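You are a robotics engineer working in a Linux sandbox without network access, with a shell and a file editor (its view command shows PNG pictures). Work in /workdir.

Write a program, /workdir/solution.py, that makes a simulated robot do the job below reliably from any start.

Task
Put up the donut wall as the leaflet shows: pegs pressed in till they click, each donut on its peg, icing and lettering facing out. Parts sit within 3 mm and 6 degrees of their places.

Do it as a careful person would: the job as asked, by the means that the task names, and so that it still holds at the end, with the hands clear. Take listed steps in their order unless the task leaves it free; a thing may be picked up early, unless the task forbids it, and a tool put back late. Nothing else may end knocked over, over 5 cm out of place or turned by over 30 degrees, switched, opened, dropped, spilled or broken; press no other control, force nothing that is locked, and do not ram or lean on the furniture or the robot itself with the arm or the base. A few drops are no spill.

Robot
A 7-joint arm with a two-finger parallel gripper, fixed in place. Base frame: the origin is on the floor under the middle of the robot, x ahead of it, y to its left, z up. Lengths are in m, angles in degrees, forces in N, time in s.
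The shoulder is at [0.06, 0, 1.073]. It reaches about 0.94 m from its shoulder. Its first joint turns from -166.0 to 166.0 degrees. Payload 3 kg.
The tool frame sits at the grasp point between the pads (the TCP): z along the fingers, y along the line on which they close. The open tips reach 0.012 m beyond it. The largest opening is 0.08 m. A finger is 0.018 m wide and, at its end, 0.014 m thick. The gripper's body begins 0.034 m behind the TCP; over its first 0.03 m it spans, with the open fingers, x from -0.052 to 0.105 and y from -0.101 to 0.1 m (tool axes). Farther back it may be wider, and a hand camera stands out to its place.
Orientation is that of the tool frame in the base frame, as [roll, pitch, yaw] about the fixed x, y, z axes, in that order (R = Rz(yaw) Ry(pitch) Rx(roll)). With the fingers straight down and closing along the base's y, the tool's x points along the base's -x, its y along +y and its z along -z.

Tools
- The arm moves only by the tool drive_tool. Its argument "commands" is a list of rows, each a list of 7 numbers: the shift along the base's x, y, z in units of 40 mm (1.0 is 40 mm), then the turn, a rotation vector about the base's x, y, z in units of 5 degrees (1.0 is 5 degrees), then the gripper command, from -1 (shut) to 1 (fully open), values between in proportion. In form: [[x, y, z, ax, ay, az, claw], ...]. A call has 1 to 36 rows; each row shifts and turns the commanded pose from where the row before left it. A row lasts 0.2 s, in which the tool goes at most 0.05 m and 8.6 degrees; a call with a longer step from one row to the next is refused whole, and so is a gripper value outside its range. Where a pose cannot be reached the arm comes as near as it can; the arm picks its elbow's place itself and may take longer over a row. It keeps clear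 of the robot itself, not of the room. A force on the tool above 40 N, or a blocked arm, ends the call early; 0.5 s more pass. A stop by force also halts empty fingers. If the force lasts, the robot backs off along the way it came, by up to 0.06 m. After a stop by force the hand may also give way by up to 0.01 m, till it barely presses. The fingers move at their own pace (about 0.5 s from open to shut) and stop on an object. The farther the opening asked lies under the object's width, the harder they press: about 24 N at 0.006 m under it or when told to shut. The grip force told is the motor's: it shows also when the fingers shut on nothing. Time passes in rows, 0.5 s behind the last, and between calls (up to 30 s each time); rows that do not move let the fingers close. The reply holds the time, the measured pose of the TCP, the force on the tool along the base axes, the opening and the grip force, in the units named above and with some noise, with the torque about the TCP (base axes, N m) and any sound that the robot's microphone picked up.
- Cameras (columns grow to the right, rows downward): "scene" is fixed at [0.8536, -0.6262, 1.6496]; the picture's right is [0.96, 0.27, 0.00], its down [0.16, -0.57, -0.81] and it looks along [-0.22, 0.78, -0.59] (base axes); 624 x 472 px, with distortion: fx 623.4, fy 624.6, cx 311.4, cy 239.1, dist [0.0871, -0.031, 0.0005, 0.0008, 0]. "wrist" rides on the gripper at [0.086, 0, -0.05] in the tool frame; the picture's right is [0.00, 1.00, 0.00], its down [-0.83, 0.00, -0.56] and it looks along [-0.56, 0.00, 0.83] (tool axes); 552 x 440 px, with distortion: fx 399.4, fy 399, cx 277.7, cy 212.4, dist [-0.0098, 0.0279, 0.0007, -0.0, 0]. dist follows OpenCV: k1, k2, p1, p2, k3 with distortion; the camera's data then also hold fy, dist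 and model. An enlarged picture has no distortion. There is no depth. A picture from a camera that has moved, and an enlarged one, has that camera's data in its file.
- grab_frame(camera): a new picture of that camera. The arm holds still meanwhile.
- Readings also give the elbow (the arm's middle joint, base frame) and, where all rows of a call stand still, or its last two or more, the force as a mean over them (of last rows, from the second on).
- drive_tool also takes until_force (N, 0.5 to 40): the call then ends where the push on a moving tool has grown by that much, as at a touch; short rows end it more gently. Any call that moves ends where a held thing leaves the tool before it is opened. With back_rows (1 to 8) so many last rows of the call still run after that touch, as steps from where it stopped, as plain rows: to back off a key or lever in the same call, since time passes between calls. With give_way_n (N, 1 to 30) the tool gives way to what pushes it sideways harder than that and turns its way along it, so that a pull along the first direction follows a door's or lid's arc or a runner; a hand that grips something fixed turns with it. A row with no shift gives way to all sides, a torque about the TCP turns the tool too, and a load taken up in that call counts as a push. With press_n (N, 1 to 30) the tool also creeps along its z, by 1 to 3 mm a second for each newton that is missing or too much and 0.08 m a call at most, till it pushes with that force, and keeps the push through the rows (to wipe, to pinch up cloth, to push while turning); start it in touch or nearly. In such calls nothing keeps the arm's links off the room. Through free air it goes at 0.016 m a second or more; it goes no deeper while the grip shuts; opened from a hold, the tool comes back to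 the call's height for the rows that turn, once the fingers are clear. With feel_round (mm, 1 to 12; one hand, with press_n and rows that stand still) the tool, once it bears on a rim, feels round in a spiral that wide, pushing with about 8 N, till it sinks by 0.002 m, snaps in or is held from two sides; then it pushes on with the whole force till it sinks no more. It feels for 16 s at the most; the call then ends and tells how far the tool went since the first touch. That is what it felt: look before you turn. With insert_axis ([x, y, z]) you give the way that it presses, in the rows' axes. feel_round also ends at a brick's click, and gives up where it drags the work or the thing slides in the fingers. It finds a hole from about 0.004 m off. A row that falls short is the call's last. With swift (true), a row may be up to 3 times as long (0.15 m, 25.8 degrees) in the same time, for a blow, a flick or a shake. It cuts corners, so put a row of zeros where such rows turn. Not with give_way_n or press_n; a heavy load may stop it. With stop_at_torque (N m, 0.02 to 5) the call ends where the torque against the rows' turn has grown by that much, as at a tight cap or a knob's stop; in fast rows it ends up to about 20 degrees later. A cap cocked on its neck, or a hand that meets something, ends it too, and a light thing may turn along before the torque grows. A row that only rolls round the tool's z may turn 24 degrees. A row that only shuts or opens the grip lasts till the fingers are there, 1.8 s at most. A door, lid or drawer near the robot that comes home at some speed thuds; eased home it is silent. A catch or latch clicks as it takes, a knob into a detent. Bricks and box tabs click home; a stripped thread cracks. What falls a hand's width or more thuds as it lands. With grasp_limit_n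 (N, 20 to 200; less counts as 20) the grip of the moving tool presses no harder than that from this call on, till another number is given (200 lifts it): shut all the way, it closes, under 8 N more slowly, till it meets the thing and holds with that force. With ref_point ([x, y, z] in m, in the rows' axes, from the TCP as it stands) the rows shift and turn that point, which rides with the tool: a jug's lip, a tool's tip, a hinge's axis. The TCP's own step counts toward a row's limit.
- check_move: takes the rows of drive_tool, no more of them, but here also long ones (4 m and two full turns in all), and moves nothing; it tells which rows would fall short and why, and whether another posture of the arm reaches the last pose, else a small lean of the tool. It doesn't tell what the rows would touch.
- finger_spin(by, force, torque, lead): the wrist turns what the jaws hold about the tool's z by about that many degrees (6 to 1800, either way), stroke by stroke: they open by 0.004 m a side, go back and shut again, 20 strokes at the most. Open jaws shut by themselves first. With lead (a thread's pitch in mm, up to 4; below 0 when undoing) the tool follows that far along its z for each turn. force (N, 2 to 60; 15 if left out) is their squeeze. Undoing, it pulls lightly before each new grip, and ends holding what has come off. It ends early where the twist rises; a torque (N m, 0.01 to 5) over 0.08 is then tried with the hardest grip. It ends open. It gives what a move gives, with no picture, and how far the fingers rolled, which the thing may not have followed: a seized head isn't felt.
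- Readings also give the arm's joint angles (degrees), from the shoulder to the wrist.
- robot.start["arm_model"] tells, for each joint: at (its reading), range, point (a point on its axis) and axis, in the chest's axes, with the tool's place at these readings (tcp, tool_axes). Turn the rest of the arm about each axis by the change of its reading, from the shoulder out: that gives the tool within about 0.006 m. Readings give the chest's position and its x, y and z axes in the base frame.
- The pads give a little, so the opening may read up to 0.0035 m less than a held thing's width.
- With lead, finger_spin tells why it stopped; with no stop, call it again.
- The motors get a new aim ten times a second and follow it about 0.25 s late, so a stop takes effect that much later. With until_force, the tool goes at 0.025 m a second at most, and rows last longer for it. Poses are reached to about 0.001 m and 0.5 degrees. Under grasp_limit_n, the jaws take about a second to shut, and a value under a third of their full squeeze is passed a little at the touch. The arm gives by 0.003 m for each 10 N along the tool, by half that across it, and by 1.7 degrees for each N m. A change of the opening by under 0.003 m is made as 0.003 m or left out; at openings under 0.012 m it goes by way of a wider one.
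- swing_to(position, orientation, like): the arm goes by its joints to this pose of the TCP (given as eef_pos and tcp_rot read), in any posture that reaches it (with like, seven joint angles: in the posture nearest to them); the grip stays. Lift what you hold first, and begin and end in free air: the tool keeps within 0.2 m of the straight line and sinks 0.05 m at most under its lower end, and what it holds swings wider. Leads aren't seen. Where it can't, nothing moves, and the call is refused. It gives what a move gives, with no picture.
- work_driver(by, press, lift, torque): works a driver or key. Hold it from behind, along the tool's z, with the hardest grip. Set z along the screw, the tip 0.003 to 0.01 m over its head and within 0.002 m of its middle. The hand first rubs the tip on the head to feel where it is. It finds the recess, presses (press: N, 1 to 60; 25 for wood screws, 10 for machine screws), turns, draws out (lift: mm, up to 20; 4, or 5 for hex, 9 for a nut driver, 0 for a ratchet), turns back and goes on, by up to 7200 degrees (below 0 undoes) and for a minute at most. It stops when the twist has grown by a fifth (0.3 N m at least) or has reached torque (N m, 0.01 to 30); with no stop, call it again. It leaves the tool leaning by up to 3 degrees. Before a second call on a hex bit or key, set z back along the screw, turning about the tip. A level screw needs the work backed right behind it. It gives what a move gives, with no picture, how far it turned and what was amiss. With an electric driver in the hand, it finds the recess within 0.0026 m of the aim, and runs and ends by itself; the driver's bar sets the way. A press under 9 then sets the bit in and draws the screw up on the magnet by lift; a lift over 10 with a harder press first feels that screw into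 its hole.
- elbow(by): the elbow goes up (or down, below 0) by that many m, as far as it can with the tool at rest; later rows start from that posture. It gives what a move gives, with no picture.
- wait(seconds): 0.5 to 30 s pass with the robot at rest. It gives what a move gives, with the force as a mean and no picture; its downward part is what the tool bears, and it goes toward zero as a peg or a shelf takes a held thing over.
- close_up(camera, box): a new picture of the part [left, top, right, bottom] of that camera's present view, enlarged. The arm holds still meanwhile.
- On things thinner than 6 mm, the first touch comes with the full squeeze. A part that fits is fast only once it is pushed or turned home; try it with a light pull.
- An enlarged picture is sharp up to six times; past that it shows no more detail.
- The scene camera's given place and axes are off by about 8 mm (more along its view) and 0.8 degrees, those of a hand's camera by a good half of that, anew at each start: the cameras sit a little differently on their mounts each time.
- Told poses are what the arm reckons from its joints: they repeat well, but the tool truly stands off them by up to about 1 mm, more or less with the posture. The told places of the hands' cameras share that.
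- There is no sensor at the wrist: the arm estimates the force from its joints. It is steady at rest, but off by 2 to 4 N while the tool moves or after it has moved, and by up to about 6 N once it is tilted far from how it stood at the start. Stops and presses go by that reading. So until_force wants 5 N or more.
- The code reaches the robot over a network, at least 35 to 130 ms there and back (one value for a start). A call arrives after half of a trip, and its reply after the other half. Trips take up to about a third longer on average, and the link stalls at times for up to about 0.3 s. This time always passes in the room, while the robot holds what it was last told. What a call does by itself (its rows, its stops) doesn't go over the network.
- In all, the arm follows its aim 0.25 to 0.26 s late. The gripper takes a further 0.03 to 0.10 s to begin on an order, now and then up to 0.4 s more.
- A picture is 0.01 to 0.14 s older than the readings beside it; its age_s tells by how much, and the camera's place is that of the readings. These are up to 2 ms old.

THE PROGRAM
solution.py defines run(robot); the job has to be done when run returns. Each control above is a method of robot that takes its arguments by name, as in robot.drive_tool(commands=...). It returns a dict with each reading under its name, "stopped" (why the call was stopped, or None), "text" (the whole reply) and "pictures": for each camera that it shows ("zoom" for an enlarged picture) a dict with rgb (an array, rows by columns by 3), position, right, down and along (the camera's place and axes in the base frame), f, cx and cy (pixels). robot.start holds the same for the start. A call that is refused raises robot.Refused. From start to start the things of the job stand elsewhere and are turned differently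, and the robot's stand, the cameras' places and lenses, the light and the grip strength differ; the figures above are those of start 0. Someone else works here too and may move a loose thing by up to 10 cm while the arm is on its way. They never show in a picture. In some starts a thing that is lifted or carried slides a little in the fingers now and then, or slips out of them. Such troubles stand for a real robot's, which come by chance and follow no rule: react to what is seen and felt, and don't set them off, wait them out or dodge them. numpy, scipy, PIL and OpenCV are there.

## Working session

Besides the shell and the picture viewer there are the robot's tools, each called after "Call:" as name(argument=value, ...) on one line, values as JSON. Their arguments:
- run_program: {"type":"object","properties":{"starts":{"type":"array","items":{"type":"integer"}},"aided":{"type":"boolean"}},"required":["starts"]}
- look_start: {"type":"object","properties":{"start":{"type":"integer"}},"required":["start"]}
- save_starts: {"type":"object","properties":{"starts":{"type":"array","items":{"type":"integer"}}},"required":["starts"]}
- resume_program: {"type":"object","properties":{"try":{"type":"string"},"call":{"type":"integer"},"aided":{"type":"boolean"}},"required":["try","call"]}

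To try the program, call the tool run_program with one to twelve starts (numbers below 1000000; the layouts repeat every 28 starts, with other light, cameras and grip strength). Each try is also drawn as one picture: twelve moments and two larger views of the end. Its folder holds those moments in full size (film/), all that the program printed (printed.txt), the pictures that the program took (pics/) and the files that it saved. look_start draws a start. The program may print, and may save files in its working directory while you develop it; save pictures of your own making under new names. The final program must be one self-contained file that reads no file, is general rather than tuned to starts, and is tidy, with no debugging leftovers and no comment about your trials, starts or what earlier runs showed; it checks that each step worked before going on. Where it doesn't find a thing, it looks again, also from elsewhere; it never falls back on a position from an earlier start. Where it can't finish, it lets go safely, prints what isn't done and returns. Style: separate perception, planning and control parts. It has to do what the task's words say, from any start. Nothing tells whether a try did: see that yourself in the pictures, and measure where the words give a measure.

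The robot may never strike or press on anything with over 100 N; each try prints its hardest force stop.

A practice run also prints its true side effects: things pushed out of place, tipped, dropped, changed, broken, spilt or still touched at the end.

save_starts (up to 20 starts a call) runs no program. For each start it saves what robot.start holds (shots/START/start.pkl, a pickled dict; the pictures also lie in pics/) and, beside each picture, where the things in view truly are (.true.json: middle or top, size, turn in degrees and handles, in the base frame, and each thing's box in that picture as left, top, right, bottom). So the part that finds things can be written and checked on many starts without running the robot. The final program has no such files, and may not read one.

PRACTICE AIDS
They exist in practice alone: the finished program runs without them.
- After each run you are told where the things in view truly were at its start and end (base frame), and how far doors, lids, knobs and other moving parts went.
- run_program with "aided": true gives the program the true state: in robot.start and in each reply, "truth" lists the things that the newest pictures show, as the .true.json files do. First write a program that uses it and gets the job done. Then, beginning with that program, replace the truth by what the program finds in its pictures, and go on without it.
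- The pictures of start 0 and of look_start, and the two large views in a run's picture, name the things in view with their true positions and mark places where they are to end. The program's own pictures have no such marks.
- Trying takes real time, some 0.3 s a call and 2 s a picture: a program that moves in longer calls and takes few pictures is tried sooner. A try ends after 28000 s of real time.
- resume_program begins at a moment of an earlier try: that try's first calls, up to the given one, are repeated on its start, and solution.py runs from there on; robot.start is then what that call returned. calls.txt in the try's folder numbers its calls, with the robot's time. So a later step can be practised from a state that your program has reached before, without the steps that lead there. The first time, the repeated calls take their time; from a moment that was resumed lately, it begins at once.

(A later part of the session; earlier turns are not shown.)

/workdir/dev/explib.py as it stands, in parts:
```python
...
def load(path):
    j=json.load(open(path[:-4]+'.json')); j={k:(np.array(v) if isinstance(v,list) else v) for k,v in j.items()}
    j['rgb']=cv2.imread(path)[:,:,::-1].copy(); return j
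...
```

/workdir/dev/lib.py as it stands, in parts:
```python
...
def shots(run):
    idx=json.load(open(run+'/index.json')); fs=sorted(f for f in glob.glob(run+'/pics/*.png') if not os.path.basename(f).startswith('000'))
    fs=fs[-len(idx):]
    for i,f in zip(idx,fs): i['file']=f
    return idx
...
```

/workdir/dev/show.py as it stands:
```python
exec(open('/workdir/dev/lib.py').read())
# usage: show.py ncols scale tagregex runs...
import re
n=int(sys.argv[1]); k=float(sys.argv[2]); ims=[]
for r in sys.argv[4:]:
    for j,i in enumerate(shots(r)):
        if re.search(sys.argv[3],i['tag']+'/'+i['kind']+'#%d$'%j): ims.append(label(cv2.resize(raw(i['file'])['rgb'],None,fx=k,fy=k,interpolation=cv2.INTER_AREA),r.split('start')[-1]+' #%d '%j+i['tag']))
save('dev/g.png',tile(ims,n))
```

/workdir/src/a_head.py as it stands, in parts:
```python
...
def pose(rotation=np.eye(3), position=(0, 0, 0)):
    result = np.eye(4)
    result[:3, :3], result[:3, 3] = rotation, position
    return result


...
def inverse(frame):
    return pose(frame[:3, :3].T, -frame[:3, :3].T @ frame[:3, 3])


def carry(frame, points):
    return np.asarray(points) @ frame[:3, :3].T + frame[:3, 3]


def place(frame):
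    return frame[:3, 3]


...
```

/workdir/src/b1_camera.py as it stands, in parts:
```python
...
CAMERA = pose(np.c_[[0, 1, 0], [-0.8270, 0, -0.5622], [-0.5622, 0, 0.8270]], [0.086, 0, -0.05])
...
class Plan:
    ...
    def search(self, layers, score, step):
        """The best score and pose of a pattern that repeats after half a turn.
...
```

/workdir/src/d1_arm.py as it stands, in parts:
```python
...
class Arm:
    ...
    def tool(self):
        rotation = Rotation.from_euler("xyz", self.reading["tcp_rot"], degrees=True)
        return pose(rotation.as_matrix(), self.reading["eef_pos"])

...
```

View /workdir/runs/016_start12/film.png

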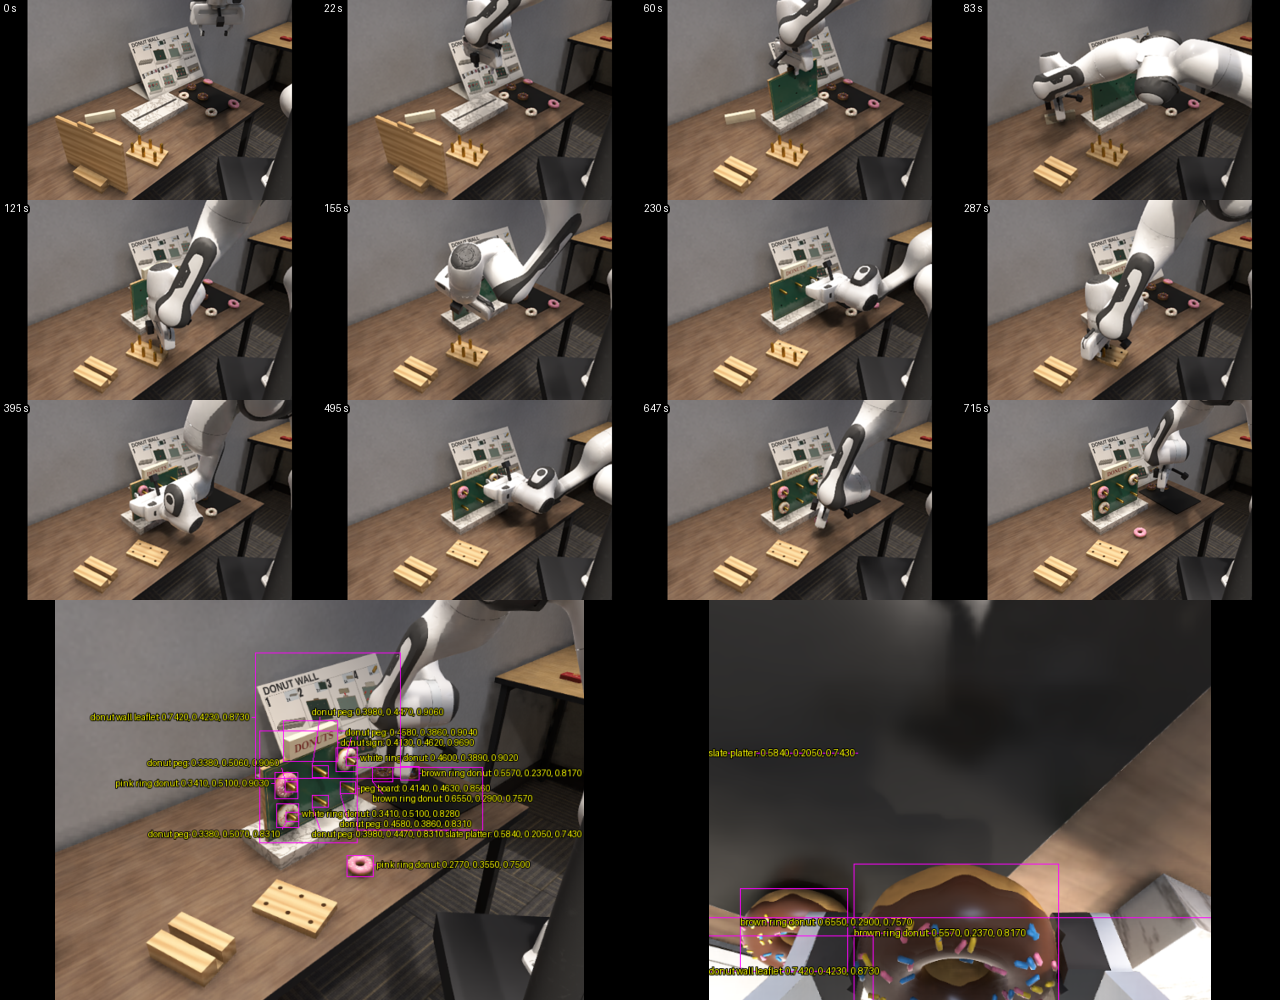

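```bash
cd /workdir && L=runs/016_start12/log.txt; sed -n '143,157p;283,296p;444,456p;476,487p' $L | cut -c1-230 | sed 's/; the commanded pose is now the measured one//'; python - <<'E'
import json
idx=json.load(open('/workdir/runs/016_start12/index.json'))
for t in idx[-8]['truth']+idx[-9]['truth']+idx[-20]['truth']:
    if 'peg' in t['name'] or 'ring' in t['name']: print(t['name'],t['centre'],t['yaw'],t['tilt'])
E
```

```text
136 swing_to  t 211 p [0.0794, 0.4796, 1.0726] F [2.4, -2.3, -2.3] op 0.0112 g 28.0 q [103, -20, -24, 148, 67, 40, -84]  
137 swing_to  t 213 p [0.2894, 0.4188, 1.0829] F [5.5, 0.2, 0.8] op 0.0112 g 27.8 q [106, -32, -60, 155, 112, 46, -78]  
138 swing_to  t 215 p [0.406, 0.2866, 0.9243] F [4.1, 1.3, 1.0] op 0.0112 g 27.9 q [115, -46, -98, 161, 157, 48, -71]  
139 swing_to  t 216 p [0.4086, 0.3388, 0.9096] F [2.9, 1.9, 2.8] op 0.0112 g 27.7 q [127, -68, -112, 156, 154, 60, -57]  
140 PIC #29 press_peg
141 drive_tool  t 218 p [0.4347, 0.3648, 0.9086] F [5.3, 1.3, 0.7] op 0.0112 g 27.8 q [132, -69, -111, 150, 156, 59, -58]  
142 drive_tool  t 219 p [0.4345, 0.3647, 0.9077] F [6.0, 1.8, 2.2] op 0.0112 g 28.1 q [133, -69, -112, 150, 156, 59, -57]  
143 drive_tool  t 221 p [0.443, 0.373, 0.9081] F [-3.5, -6.3, 3.6] op 0.0112 g 28.3 q [134, -69, -111, 148, 157, 59, -57]  
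144 drive_tool {'press_n': 8, 'feel_round': 3} t 230 p [0.4475, 0.3757, 0.905] F [2.4, -1.2, 2.9] op 0.0112 g 28.5 q [135, -69, -111, 147, 158, 58, -57] stopped in row 10: it sank and bears again, or is held from two sides; ['the 
145 drive_tool {'press_n': 10} t 233 p [0.4503, 0.3783, 0.905] F [-3.6, -8.2, 3.0] op 0.0112 g 28.4 q [136, -69, -111, 146, 159, 58, -57]  ['heard: snap']
## peg 2 True [-2.4  1.4 -2. ]
146 drive_tool  t 234 p [0.4501, 0.3782, 0.9049] F [-2.1, -5.3, 2.5] op 0.0112 g 28.1 q [136, -69, -111, 146, 159, 58, -57]  
147 drive_tool  t 235 p [0.4497, 0.3776, 0.905] F [3.7, 1.2, 0.5] op 0.0302 g 0.1 q [136, -69, -111, 147, 158, 58, -57]  
148 drive_tool  t 237 p [0.3953, 0.3232, 0.9095] F [4.3, 2.3, 2.0] op 0.0302 g 0.0 q [124, -65, -111, 160, 154, 61, -56]  
149 PIC #30 press_peg
269 swing_to  t 413 p [0.5573, 0.238, 0.8204] F [2.0, -0.1, -1.3] op 0.0641 g 0.1 q [43, 26, -16, 126, 14, 30, -74]  
270 PIC #54 hang_donut>take_donut
271 drive_tool  t 414 p [0.5572, 0.2371, 0.7911] F [2.4, -3.5, -0.8] op 0.0700 g 0.1 q [41, 30, -14, 126, 16, 26, -76]  
272 drive_tool {'until_force': 9} t 416 p [0.5575, 0.2377, 0.7605] F [3.8, -1.0, -0.6] op 0.0700 g 0.1 q [40, 34, -13, 124, 19, 24, -78]  
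273 drive_tool  t 417 p [0.5575, 0.2377, 0.7607] F [3.9, -1.0, -0.5] op 0.0700 g 0.0 q [40, 34, -13, 124, 19, 24, -78]  
274 drive_tool  t 418 p [0.5575, 0.2377, 0.7607] F [4.0, -0.9, -0.6] op 0.0580 g 0.0 q [40, 34, -13, 124, 19, 24, -78]  
275 drive_tool  t 419 p [0.5575, 0.2377, 0.7608] F [4.0, -1.0, -0.6] op 0.0504 g 0.2 q [40, 34, -13, 124, 19, 24, -78] stopped in row 1: the held thing left the tool; the commanded pose is  
276 PIC #55 hang_donut>take_donut
277 drive_tool  t 421 p [0.5572, 0.2373, 0.8211] F [1.1, -0.1, -2.3] op 0.0502 g 0.1 q [43, 26, -16, 126, 15, 30, -75]  
278 swing_to  t 445 p [0.4583, 0.1896, 1.1511] F [2.8, -1.0, -1.8] op 0.0502 g 0.0 q [38, -22, -12, 129, -4, 72, -61]  
279 swing_to  t 447 p [0.2959, 0.338, 0.9386] F [2.9, -2.9, -0.8] op 0.0502 g 0.1 q [-1, 7, 34, 143, 58, 74, -51]  
280 swing_to  t 449 p [0.2902, 0.4252, 1.0453] F [4.0, 0.6, 3.0] op 0.0502 g 0.1 q [-43, 35, 81, 156, 121, 76, -42]  
281 swing_to  t 451 p [0.1027, 0.4567, 0.9753] F [5.9, -0.2, 2.1] op 0.0502 g 0.1 q [-26, 73, 74, 158, 126, 47, -69]  
282 swing_to  t 453 p [0.3483, 0.398, 0.9042] F [5.8, 2.0, 1.6] op 0.0502 g 0.1 q [-41, 79, 63, 157, 153, 74, -68]  
423 swing_to  t 662 p [0.2758, 0.3552, 0.8157] F [2.8, -0.6, -1.9] op 0.0700 g 0.0 q [35, 12, 20, 152, -14, 17, -51]  
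424 PIC #86 hang_donut>take_donut
425 drive_tool  t 664 p [0.2765, 0.3552, 0.7853] F [2.7, -2.2, -0.1] op 0.0700 g 0.0 q [42, 17, 13, 151, -18, 12, -48]  
426 drive_tool {'until_force': 9} t 666 p [0.2763, 0.3552, 0.7549] F [2.2, 0.7, -1.5] op 0.0700 g 0.1 q [46, 23, 8, 149, -22, 8, -45]  
427 drive_tool  t 666 p [0.2763, 0.3554, 0.7551] F [2.0, 0.8, -1.5] op 0.0700 g 0.1 q [46, 23, 8, 149, -22, 8, -45]  
428 drive_tool  t 667 p [0.2763, 0.3553, 0.7551] F [2.2, 0.7, -1.5] op 0.0580 g 0.1 q [46, 23, 8, 149, -22, 8, -45]  
429 drive_tool  t 668 p [0.2763, 0.3554, 0.7553] F [2.4, 0.7, -1.9] op 0.0504 g 0.2 q [46, 23, 8, 149, -22, 8, -45] stopped in row 1: the held thing left the tool; the commanded pose is  
430 PIC #87 hang_donut>take_donut
431 drive_tool  t 670 p [0.2766, 0.355, 0.8151] F [2.6, -0.4, -2.8] op 0.0506 g 0.0 q [37, 12, 19, 152, -13, 17, -52]  
432 swing_to  t 673 p [0.276, 0.2936, 0.9012] F [3.6, 1.9, -2.4] op 0.0506 g 0.0 q [54, -13, 4, 163, -52, 30, -41]  
433 swing_to  t 675 p [0.3894, 0.2406, 0.8987] F [2.3, 2.8, -0.4] op 0.0506 g 0.1 q [69, 2, -12, 159, -103, 62, -26]  
434 swing_to  t 677 p [0.3486, 0.3985, 0.8275] F [4.0, 3.2, 3.8] op 0.0506 g 0.2 q [105, 39, -33, 151, -149, 84, 20]  
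435 PIC #88 hang_donut
454 swing_to  t 704 p [0.5584, 0.2388, 0.8199] F [2.1, -1.7, -2.0] op 0.0644 g 0.2 q [47, 27, -20, 126, 18, 30, -62]  
455 PIC #93 hang_donut>take_donut
456 drive_tool  t 705 p [0.5583, 0.2385, 0.7897] F [1.6, 0.8, 0.2] op 0.0706 g 0.0 q [45, 31, -18, 125, 20, 27, -63]  
457 drive_tool {'until_force': 9} t 708 p [0.558, 0.2385, 0.759] F [1.5, 0.4, -1.1] op 0.0706 g 0.1 q [43, 35, -15, 124, 22, 24, -64]  
458 drive_tool  t 708 p [0.5581, 0.2385, 0.7592] F [1.4, 0.5, -1.0] op 0.0706 g 0.0 q [43, 35, -15, 124, 22, 24, -64]  
459 drive_tool  t 709 p [0.5579, 0.2383, 0.7603] F [1.1, 0.1, -2.2] op 0.0706 g 0.0 q [43, 35, -15, 124, 22, 24, -64]  
460 drive_tool  t 710 p [0.5587, 0.2385, 0.7597] F [3.8, -0.9, -1.6] op 0.0706 g 0.0 q [43, 35, -15, 124, 22, 24, -64]  
461 drive_tool  t 711 p [0.5586, 0.2386, 0.7598] F [3.6, -0.7, -1.8] op 0.0706 g 0.0 q [43, 35, -15, 124, 22, 24, -64]  
462 drive_tool  t 712 p [0.5576, 0.2387, 0.7598] F [2.7, 0.1, -0.7] op 0.0585 g 0.2 q [43, 35, -15, 124, 22, 24, -64]  
463 drive_tool  t 713 p [0.5576, 0.2386, 0.76] F [3.0, 0.1, -0.2] op 0.0500 g 3.4 q [43, 35, -15, 124, 22, 24, -64] stopped in row 1: the held thing left the tool; the commanded pose is  
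464 PIC #94 hang_donut>take_donut
465 drive_tool  t 715 p [0.5576, 0.2385, 0.82] F [3.4, -1.6, -1.4] op 0.0495 g 1.6 q [46, 26, -19, 126, 17, 30, -61]  
peg board [0.414, 0.463, 0.856] -45.0 90
pink ring donut [0.341, 0.51, 0.903] -51.0 91
brown ring donut [0.557, 0.237, 0.757] -47.0 0
white ring donut [0.341, 0.51, 0.828] 135.0 90
white ring donut [0.46, 0.389, 0.902] 128.0 94
pink ring donut [0.277, 0.354, 0.75] 123.0 0
brown ring donut [0.655, 0.29, 0.757] -156.0 0
donut peg [0.458, 0.386, 0.831] 136.0 91
donut peg [0.398, 0.447, 0.831] 135.0 89
donut peg [0.338, 0.507, 0.831] 135.0 90
donut peg [0.338, 0.506, 0.906] 137.0 91
donut peg [0.398, 0.447, 0.906] 136.0 91
donut peg [0.458, 0.386, 0.904] -156.0 94
peg holder [0.154, 0.478, 0.748] -26.0 0
peg board [0.414, 0.463, 0.856] -45.0 90
pink ring donut [0.341, 0.51, 0.903] -51.0 91
brown ring donut [0.557, 0.237, 0.757] -47.0 0
white ring donut [0.341, 0.51, 0.828] 135.0 90
white ring donut [0.46, 0.389, 0.902] 128.0 94
pink ring donut [0.276, 0.354, 0.75] 122.0 0
brown ring donut [0.655, 0.29, 0.757] -156.0 0
donut peg [0.458, 0.386, 0.831] 136.0 91
donut peg [0.398, 0.447, 0.831] 135.0 89
donut peg [0.338, 0.507, 0.831] 135.0 90
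donut peg [0.338, 0.506, 0.906] 137.0 91
donut peg [0.398, 0.447, 0.906] 136.0 91
donut peg [0.458, 0.386, 0.904] -156.0 94
peg holder [0.154, 0.478, 0.748] -26.0 0
peg board [0.414, 0.463, 0.856] -45.0 90
pink ring donut [0.341, 0.51, 0.903] -50.0 91
brown ring donut [0.557, 0.237, 0.757] -47.0 0
white ring donut [0.293, 0.462, 0.83] 135.0 91
white ring donut [0.46, 0.389, 0.902] 128.0 94
pink ring donut [0.72, 0.194, 0.756] 42.0 16
brown ring donut [0.655, 0.29, 0.757] -156.0 0
donut peg [0.459, 0.387, 0.831] 136.0 91
donut peg [0.398, 0.447, 0.831] 135.0 89
donut peg [0.338, 0.507, 0.831] 135.0 89
donut peg [0.338, 0.507, 0.906] 137.0 91
donut peg [0.398, 0.447, 0.906] 135.0 91
donut peg [0.458, 0.386, 0.904] -156.0 94
peg holder [0.154, 0.478, 0.748] -26.0 0
```

```bash
cd /workdir && cat > dev/inhand.py <<'E'
exec(open('/workdir/dev/lib.py').read())
# usage: inhand.py name tagregex run : truth of the nearest thing in the tool frame
import re
for r in sys.argv[3:]:
  for j,i in enumerate(shots(r)):
    if re.search(sys.argv[2],i['tag']):
        s=json.load(open(i['file'][:-4]+'.json')); u,_,v=np.linalg.svd(np.c_[s['right'],s['down'],s['along']]); tool=pose(u@v,s['position'])@inverse(CAMERA)
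        T=[t for t in i['truth'] if sys.argv[1] in t['name']]
        if T:
            t=min(T,key=lambda t:np.linalg.norm(t['centre']-place(tool))); l=carry(inverse(tool),t['centre'])*1000
            if np.linalg.norm(l)<130: print(j,i['tag'],l.round(1),'tilt',t['tilt'],'yaw',t['yaw'],'tool tilt %.1f'%np.degrees(np.arccos(-tool[2,2])),'op',i['opening'])
E
python dev/inhand.py 'donut peg' 'press_peg(>take_peg)?$' runs/016_start12; python dev/inhand.py 'ring' 'hang_donut(>take_donut)?$' runs/016_start12 | head -16; grep -B1 -A1 "feel_round" runs/016_start12/log.txt | cut -c1-330 | sed 's/stopped in row 10: it sank and bears again, or is held from two sides;//; s/q \[[^]]*\]//; s/op 0.0[0-9]* g [0-9.]*//' | grep -v '^--'
```

```text
19 press_peg>take_peg [ 1.4  2.5 72.3] tilt 0 yaw -26.0 tool tilt 0.2 op 0.05
20 press_peg>take_peg [ 1.5  1.9 17.1] tilt 0 yaw -26.0 tool tilt 0.2 op 0.011
21 press_peg [ 2.  -0.4 17.2] tilt 88 yaw 132.0 tool tilt 87.9 op 0.011
22 press_peg [ 1.5 -0.2 93.5] tilt 90 yaw 136.0 tool tilt 87.3 op 0.0301
23 press_peg>take_peg [ 2.4  3.  72.2] tilt 0 yaw -26.0 tool tilt 0.2 op 0.0301
24 press_peg>take_peg [ 0.7  1.6 17.1] tilt 0 yaw -26.0 tool tilt 0.1 op 0.011
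25 press_peg [ 1.8 -0.6 17.3] tilt 88 yaw 133.0 tool tilt 88.2 op 0.011
26 press_peg [ 1.6 -0.7 93.3] tilt 90 yaw 134.0 tool tilt 87.2 op 0.0301
27 press_peg>take_peg [-1.1  2.6 72.6] tilt 0 yaw -26.0 tool tilt 0.3 op 0.0301
28 press_peg>take_peg [-0.1  1.8 17.2] tilt 1 yaw -26.0 tool tilt 0.3 op 0.0112
29 press_peg [ 1.4 -0.8 17.7] tilt 88 yaw 40.0 tool tilt 87.7 op 0.0112
30 press_peg [ 1.  -1.2 88.9] tilt 93 yaw -169.0 tool tilt 86.8 op 0.0302
31 press_peg>take_peg [ 3.2  0.2 72.7] tilt 0 yaw -26.0 tool tilt 0.2 op 0.0302
32 press_peg>take_peg [ 2.5  0.4 17.1] tilt 0 yaw -26.0 tool tilt 0.1 op 0.0112
33 press_peg [ 1.7 -0.7 17.2] tilt 88 yaw 135.0 tool tilt 88.1 op 0.0112
34 press_peg [ 1.4 -1.5 96.3] tilt 90 yaw 137.0 tool tilt 87.8 op 0.0302
35 press_peg>take_peg [ 3.1  1.3 71.9] tilt 0 yaw -26.0 tool tilt 0.1 op 0.0302
36 press_peg>take_peg [ 2.9  0.6 17.2] tilt 0 yaw -26.0 tool tilt 0.1 op 0.0112
37 press_peg [ 1.8 -0.5 16.8] tilt 88 yaw 135.0 tool tilt 88.0 op 0.0112
38 press_peg [ 2.2  0.2 95.8] tilt 88 yaw 135.0 tool tilt 87.8 op 0.0301
39 press_peg>take_peg [ 2.9  1.5 72.5] tilt 0 yaw -26.0 tool tilt 0.1 op 0.0301
40 press_peg>take_peg [ 2.4  0.7 16.6] tilt 0 yaw -26.0 tool tilt 0.1 op 0.0115
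41 press_peg [ 2.9 -0.6 16.8] tilt 88 yaw 135.0 tool tilt 88.0 op 0.0113
42 press_peg [ 1.6 -0.6 95.7] tilt 89 yaw 135.0 tool tilt 87.3 op 0.0302
47 hang_donut>take_donut [ 1.9  0.3 65.4] tilt 17 yaw -144.0 tool tilt 8.4 op 0.0302
48 hang_donut>take_donut [3.1 0.4 5.4] tilt 16 yaw -145.0 tool tilt 8.4 op 0.0491
49 hang_donut [ 3.3 -0.7  5.4] tilt 83 yaw -10.0 tool tilt 90.6 op 0.0491
50 hang_donut [ 3.2 -0.7  5.3] tilt 83 yaw -11.0 tool tilt 90.6 op 0.049
51 hang_donut [ 0.1 -1.6 86.2] tilt 91 yaw -49.0 tool tilt 90.6 op 0.0641
54 hang_donut>take_donut [ 1.1  2.3 63.3] tilt 0 yaw -49.0 tool tilt 0.2 op 0.0641
55 hang_donut>take_donut [0.7 1.4 3.5] tilt 0 yaw -48.0 tool tilt 0.4 op 0.0504
56 hang_donut [ -1.3 -85.4  74.2] tilt 91 yaw -49.0 tool tilt 90.3 op 0.0502
57 hang_donut [ -0.1 -86.1   5.7] tilt 91 yaw -49.0 tool tilt 90.3 op 0.0502
58 hang_donut [  0.  -86.2  85.6] tilt 91 yaw -49.0 tool tilt 90.3 op 0.0643
61 hang_donut>take_donut [-1.2  1.3 66.4] tilt 10 yaw 71.0 tool tilt 15.4 op 0.0643
62 hang_donut>take_donut [-1.2  2.3  6.3] tilt 10 yaw 71.0 tool tilt 15.4 op 0.0488
63 hang_donut [-1.1 -0.3  4.8] tilt 85 yaw 143.0 tool tilt 90.8 op 0.0486
64 hang_donut [-1.  -0.5  4.4] tilt 93 yaw 130.0 tool tilt 90.8 op 0.0488
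65 hang_donut [-1.7 -0.3 83.9] tilt 94 yaw 128.0 tool tilt 90.8 op 0.0635
69 hang_donut>take_donut [ 0.5  2.7 63.8] tilt 10 yaw 54.0 tool tilt 5.3 op 0.0635
95 drive_tool  t 139 p [0.323, 0.4936, 0.9075] F [-1.4, -4.1, 3.1]    
96 drive_tool {'press_n': 8, 'feel_round': 3} t 146 p [0.3299, 0.4979, 0.905] F [1.8, 0.4, 1.7]    ['the tool went since the first touch: [0.0068, 0.0044, -0.0024]', 'heard: snap']
## peg 0 True [-2.3  1.2 -3. ]
119 drive_tool  t 178 p [0.3829, 0.4328, 0.9087] F [-2.4, -3.8, 4.3]    
120 drive_tool {'press_n': 8, 'feel_round': 3} t 188 p [0.3893, 0.4386, 0.9058] F [2.1, -1.7, 5.5]    ['the tool went since the first touch: [0.0062, 0.0059, -0.0031]', 'heard: snap']
## peg 1 True [-2.   0.1 -2.5]
143 drive_tool  t 221 p [0.443, 0.373, 0.9081] F [-3.5, -6.3, 3.6]    
144 drive_tool {'press_n': 8, 'feel_round': 3} t 230 p [0.4475, 0.3757, 0.905] F [2.4, -1.2, 2.9]    ['the tool went since the first touch: [0.0047, 0.0029, -0.0029]']
145 drive_tool {'press_n': 10} t 233 p [0.4503, 0.3783, 0.905] F [-3.6, -8.2, 3.0]    ['heard: snap']
169 drive_tool  t 266 p [0.441, 0.3708, 0.8317] F [0.9, -2.0, 3.6]    
170 drive_tool {'press_n': 8, 'feel_round': 3} t 273 p [0.4493, 0.3748, 0.8302] F [5.5, -1.3, 2.2]    ['the tool went since the first touch: [0.0082, 0.004, -0.0016]', 'heard: snap']
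## peg 5 True [-1.2  2.8 -2.5]
192 drive_tool  t 305 p [0.3822, 0.4312, 0.8318] F [1.8, -3.7, 2.4]    
193 drive_tool {'press_n': 8, 'feel_round': 3} t 308 p [0.3878, 0.4363, 0.8311] F [3.3, -0.5, 1.4]    ['the tool went since the first touch: [0.0055, 0.0049, -0.0007]', 'heard: snap']
## peg 4 True [-0.4  0.8 -2.5]
218 drive_tool  t 341 p [0.3208, 0.4918, 0.832] F [-3.4, -5.2, 3.7]    
219 drive_tool {'press_n': 8, 'feel_round': 3} t 345 p [0.3278, 0.4964, 0.8301] F [1.6, 1.8, 3.5]    ['the tool went since the first touch: [0.0071, 0.0048, -0.0017]', 'heard: snap']
## peg 3 True [-1.   1.4 -3.5]
```

```bash
cd /workdir && python dev/show.py 4 0.85 '#(21|25|29|26|30|34|49|50|51|55|56|63)$' runs/016_start12; sed -n '/press_n/p' runs/016_start12/calls.txt | head -3 | cut -c1-200
```

```text
Traceback (most recent call last):
  File "/workdir/dev/show.py", line 8, in <module>
    save('dev/g.png',tile(ims,n))
                     ~~~~^^^^^^^
  File "<string>", line 10, in tile
ValueError: max() iterable argument is empty
```

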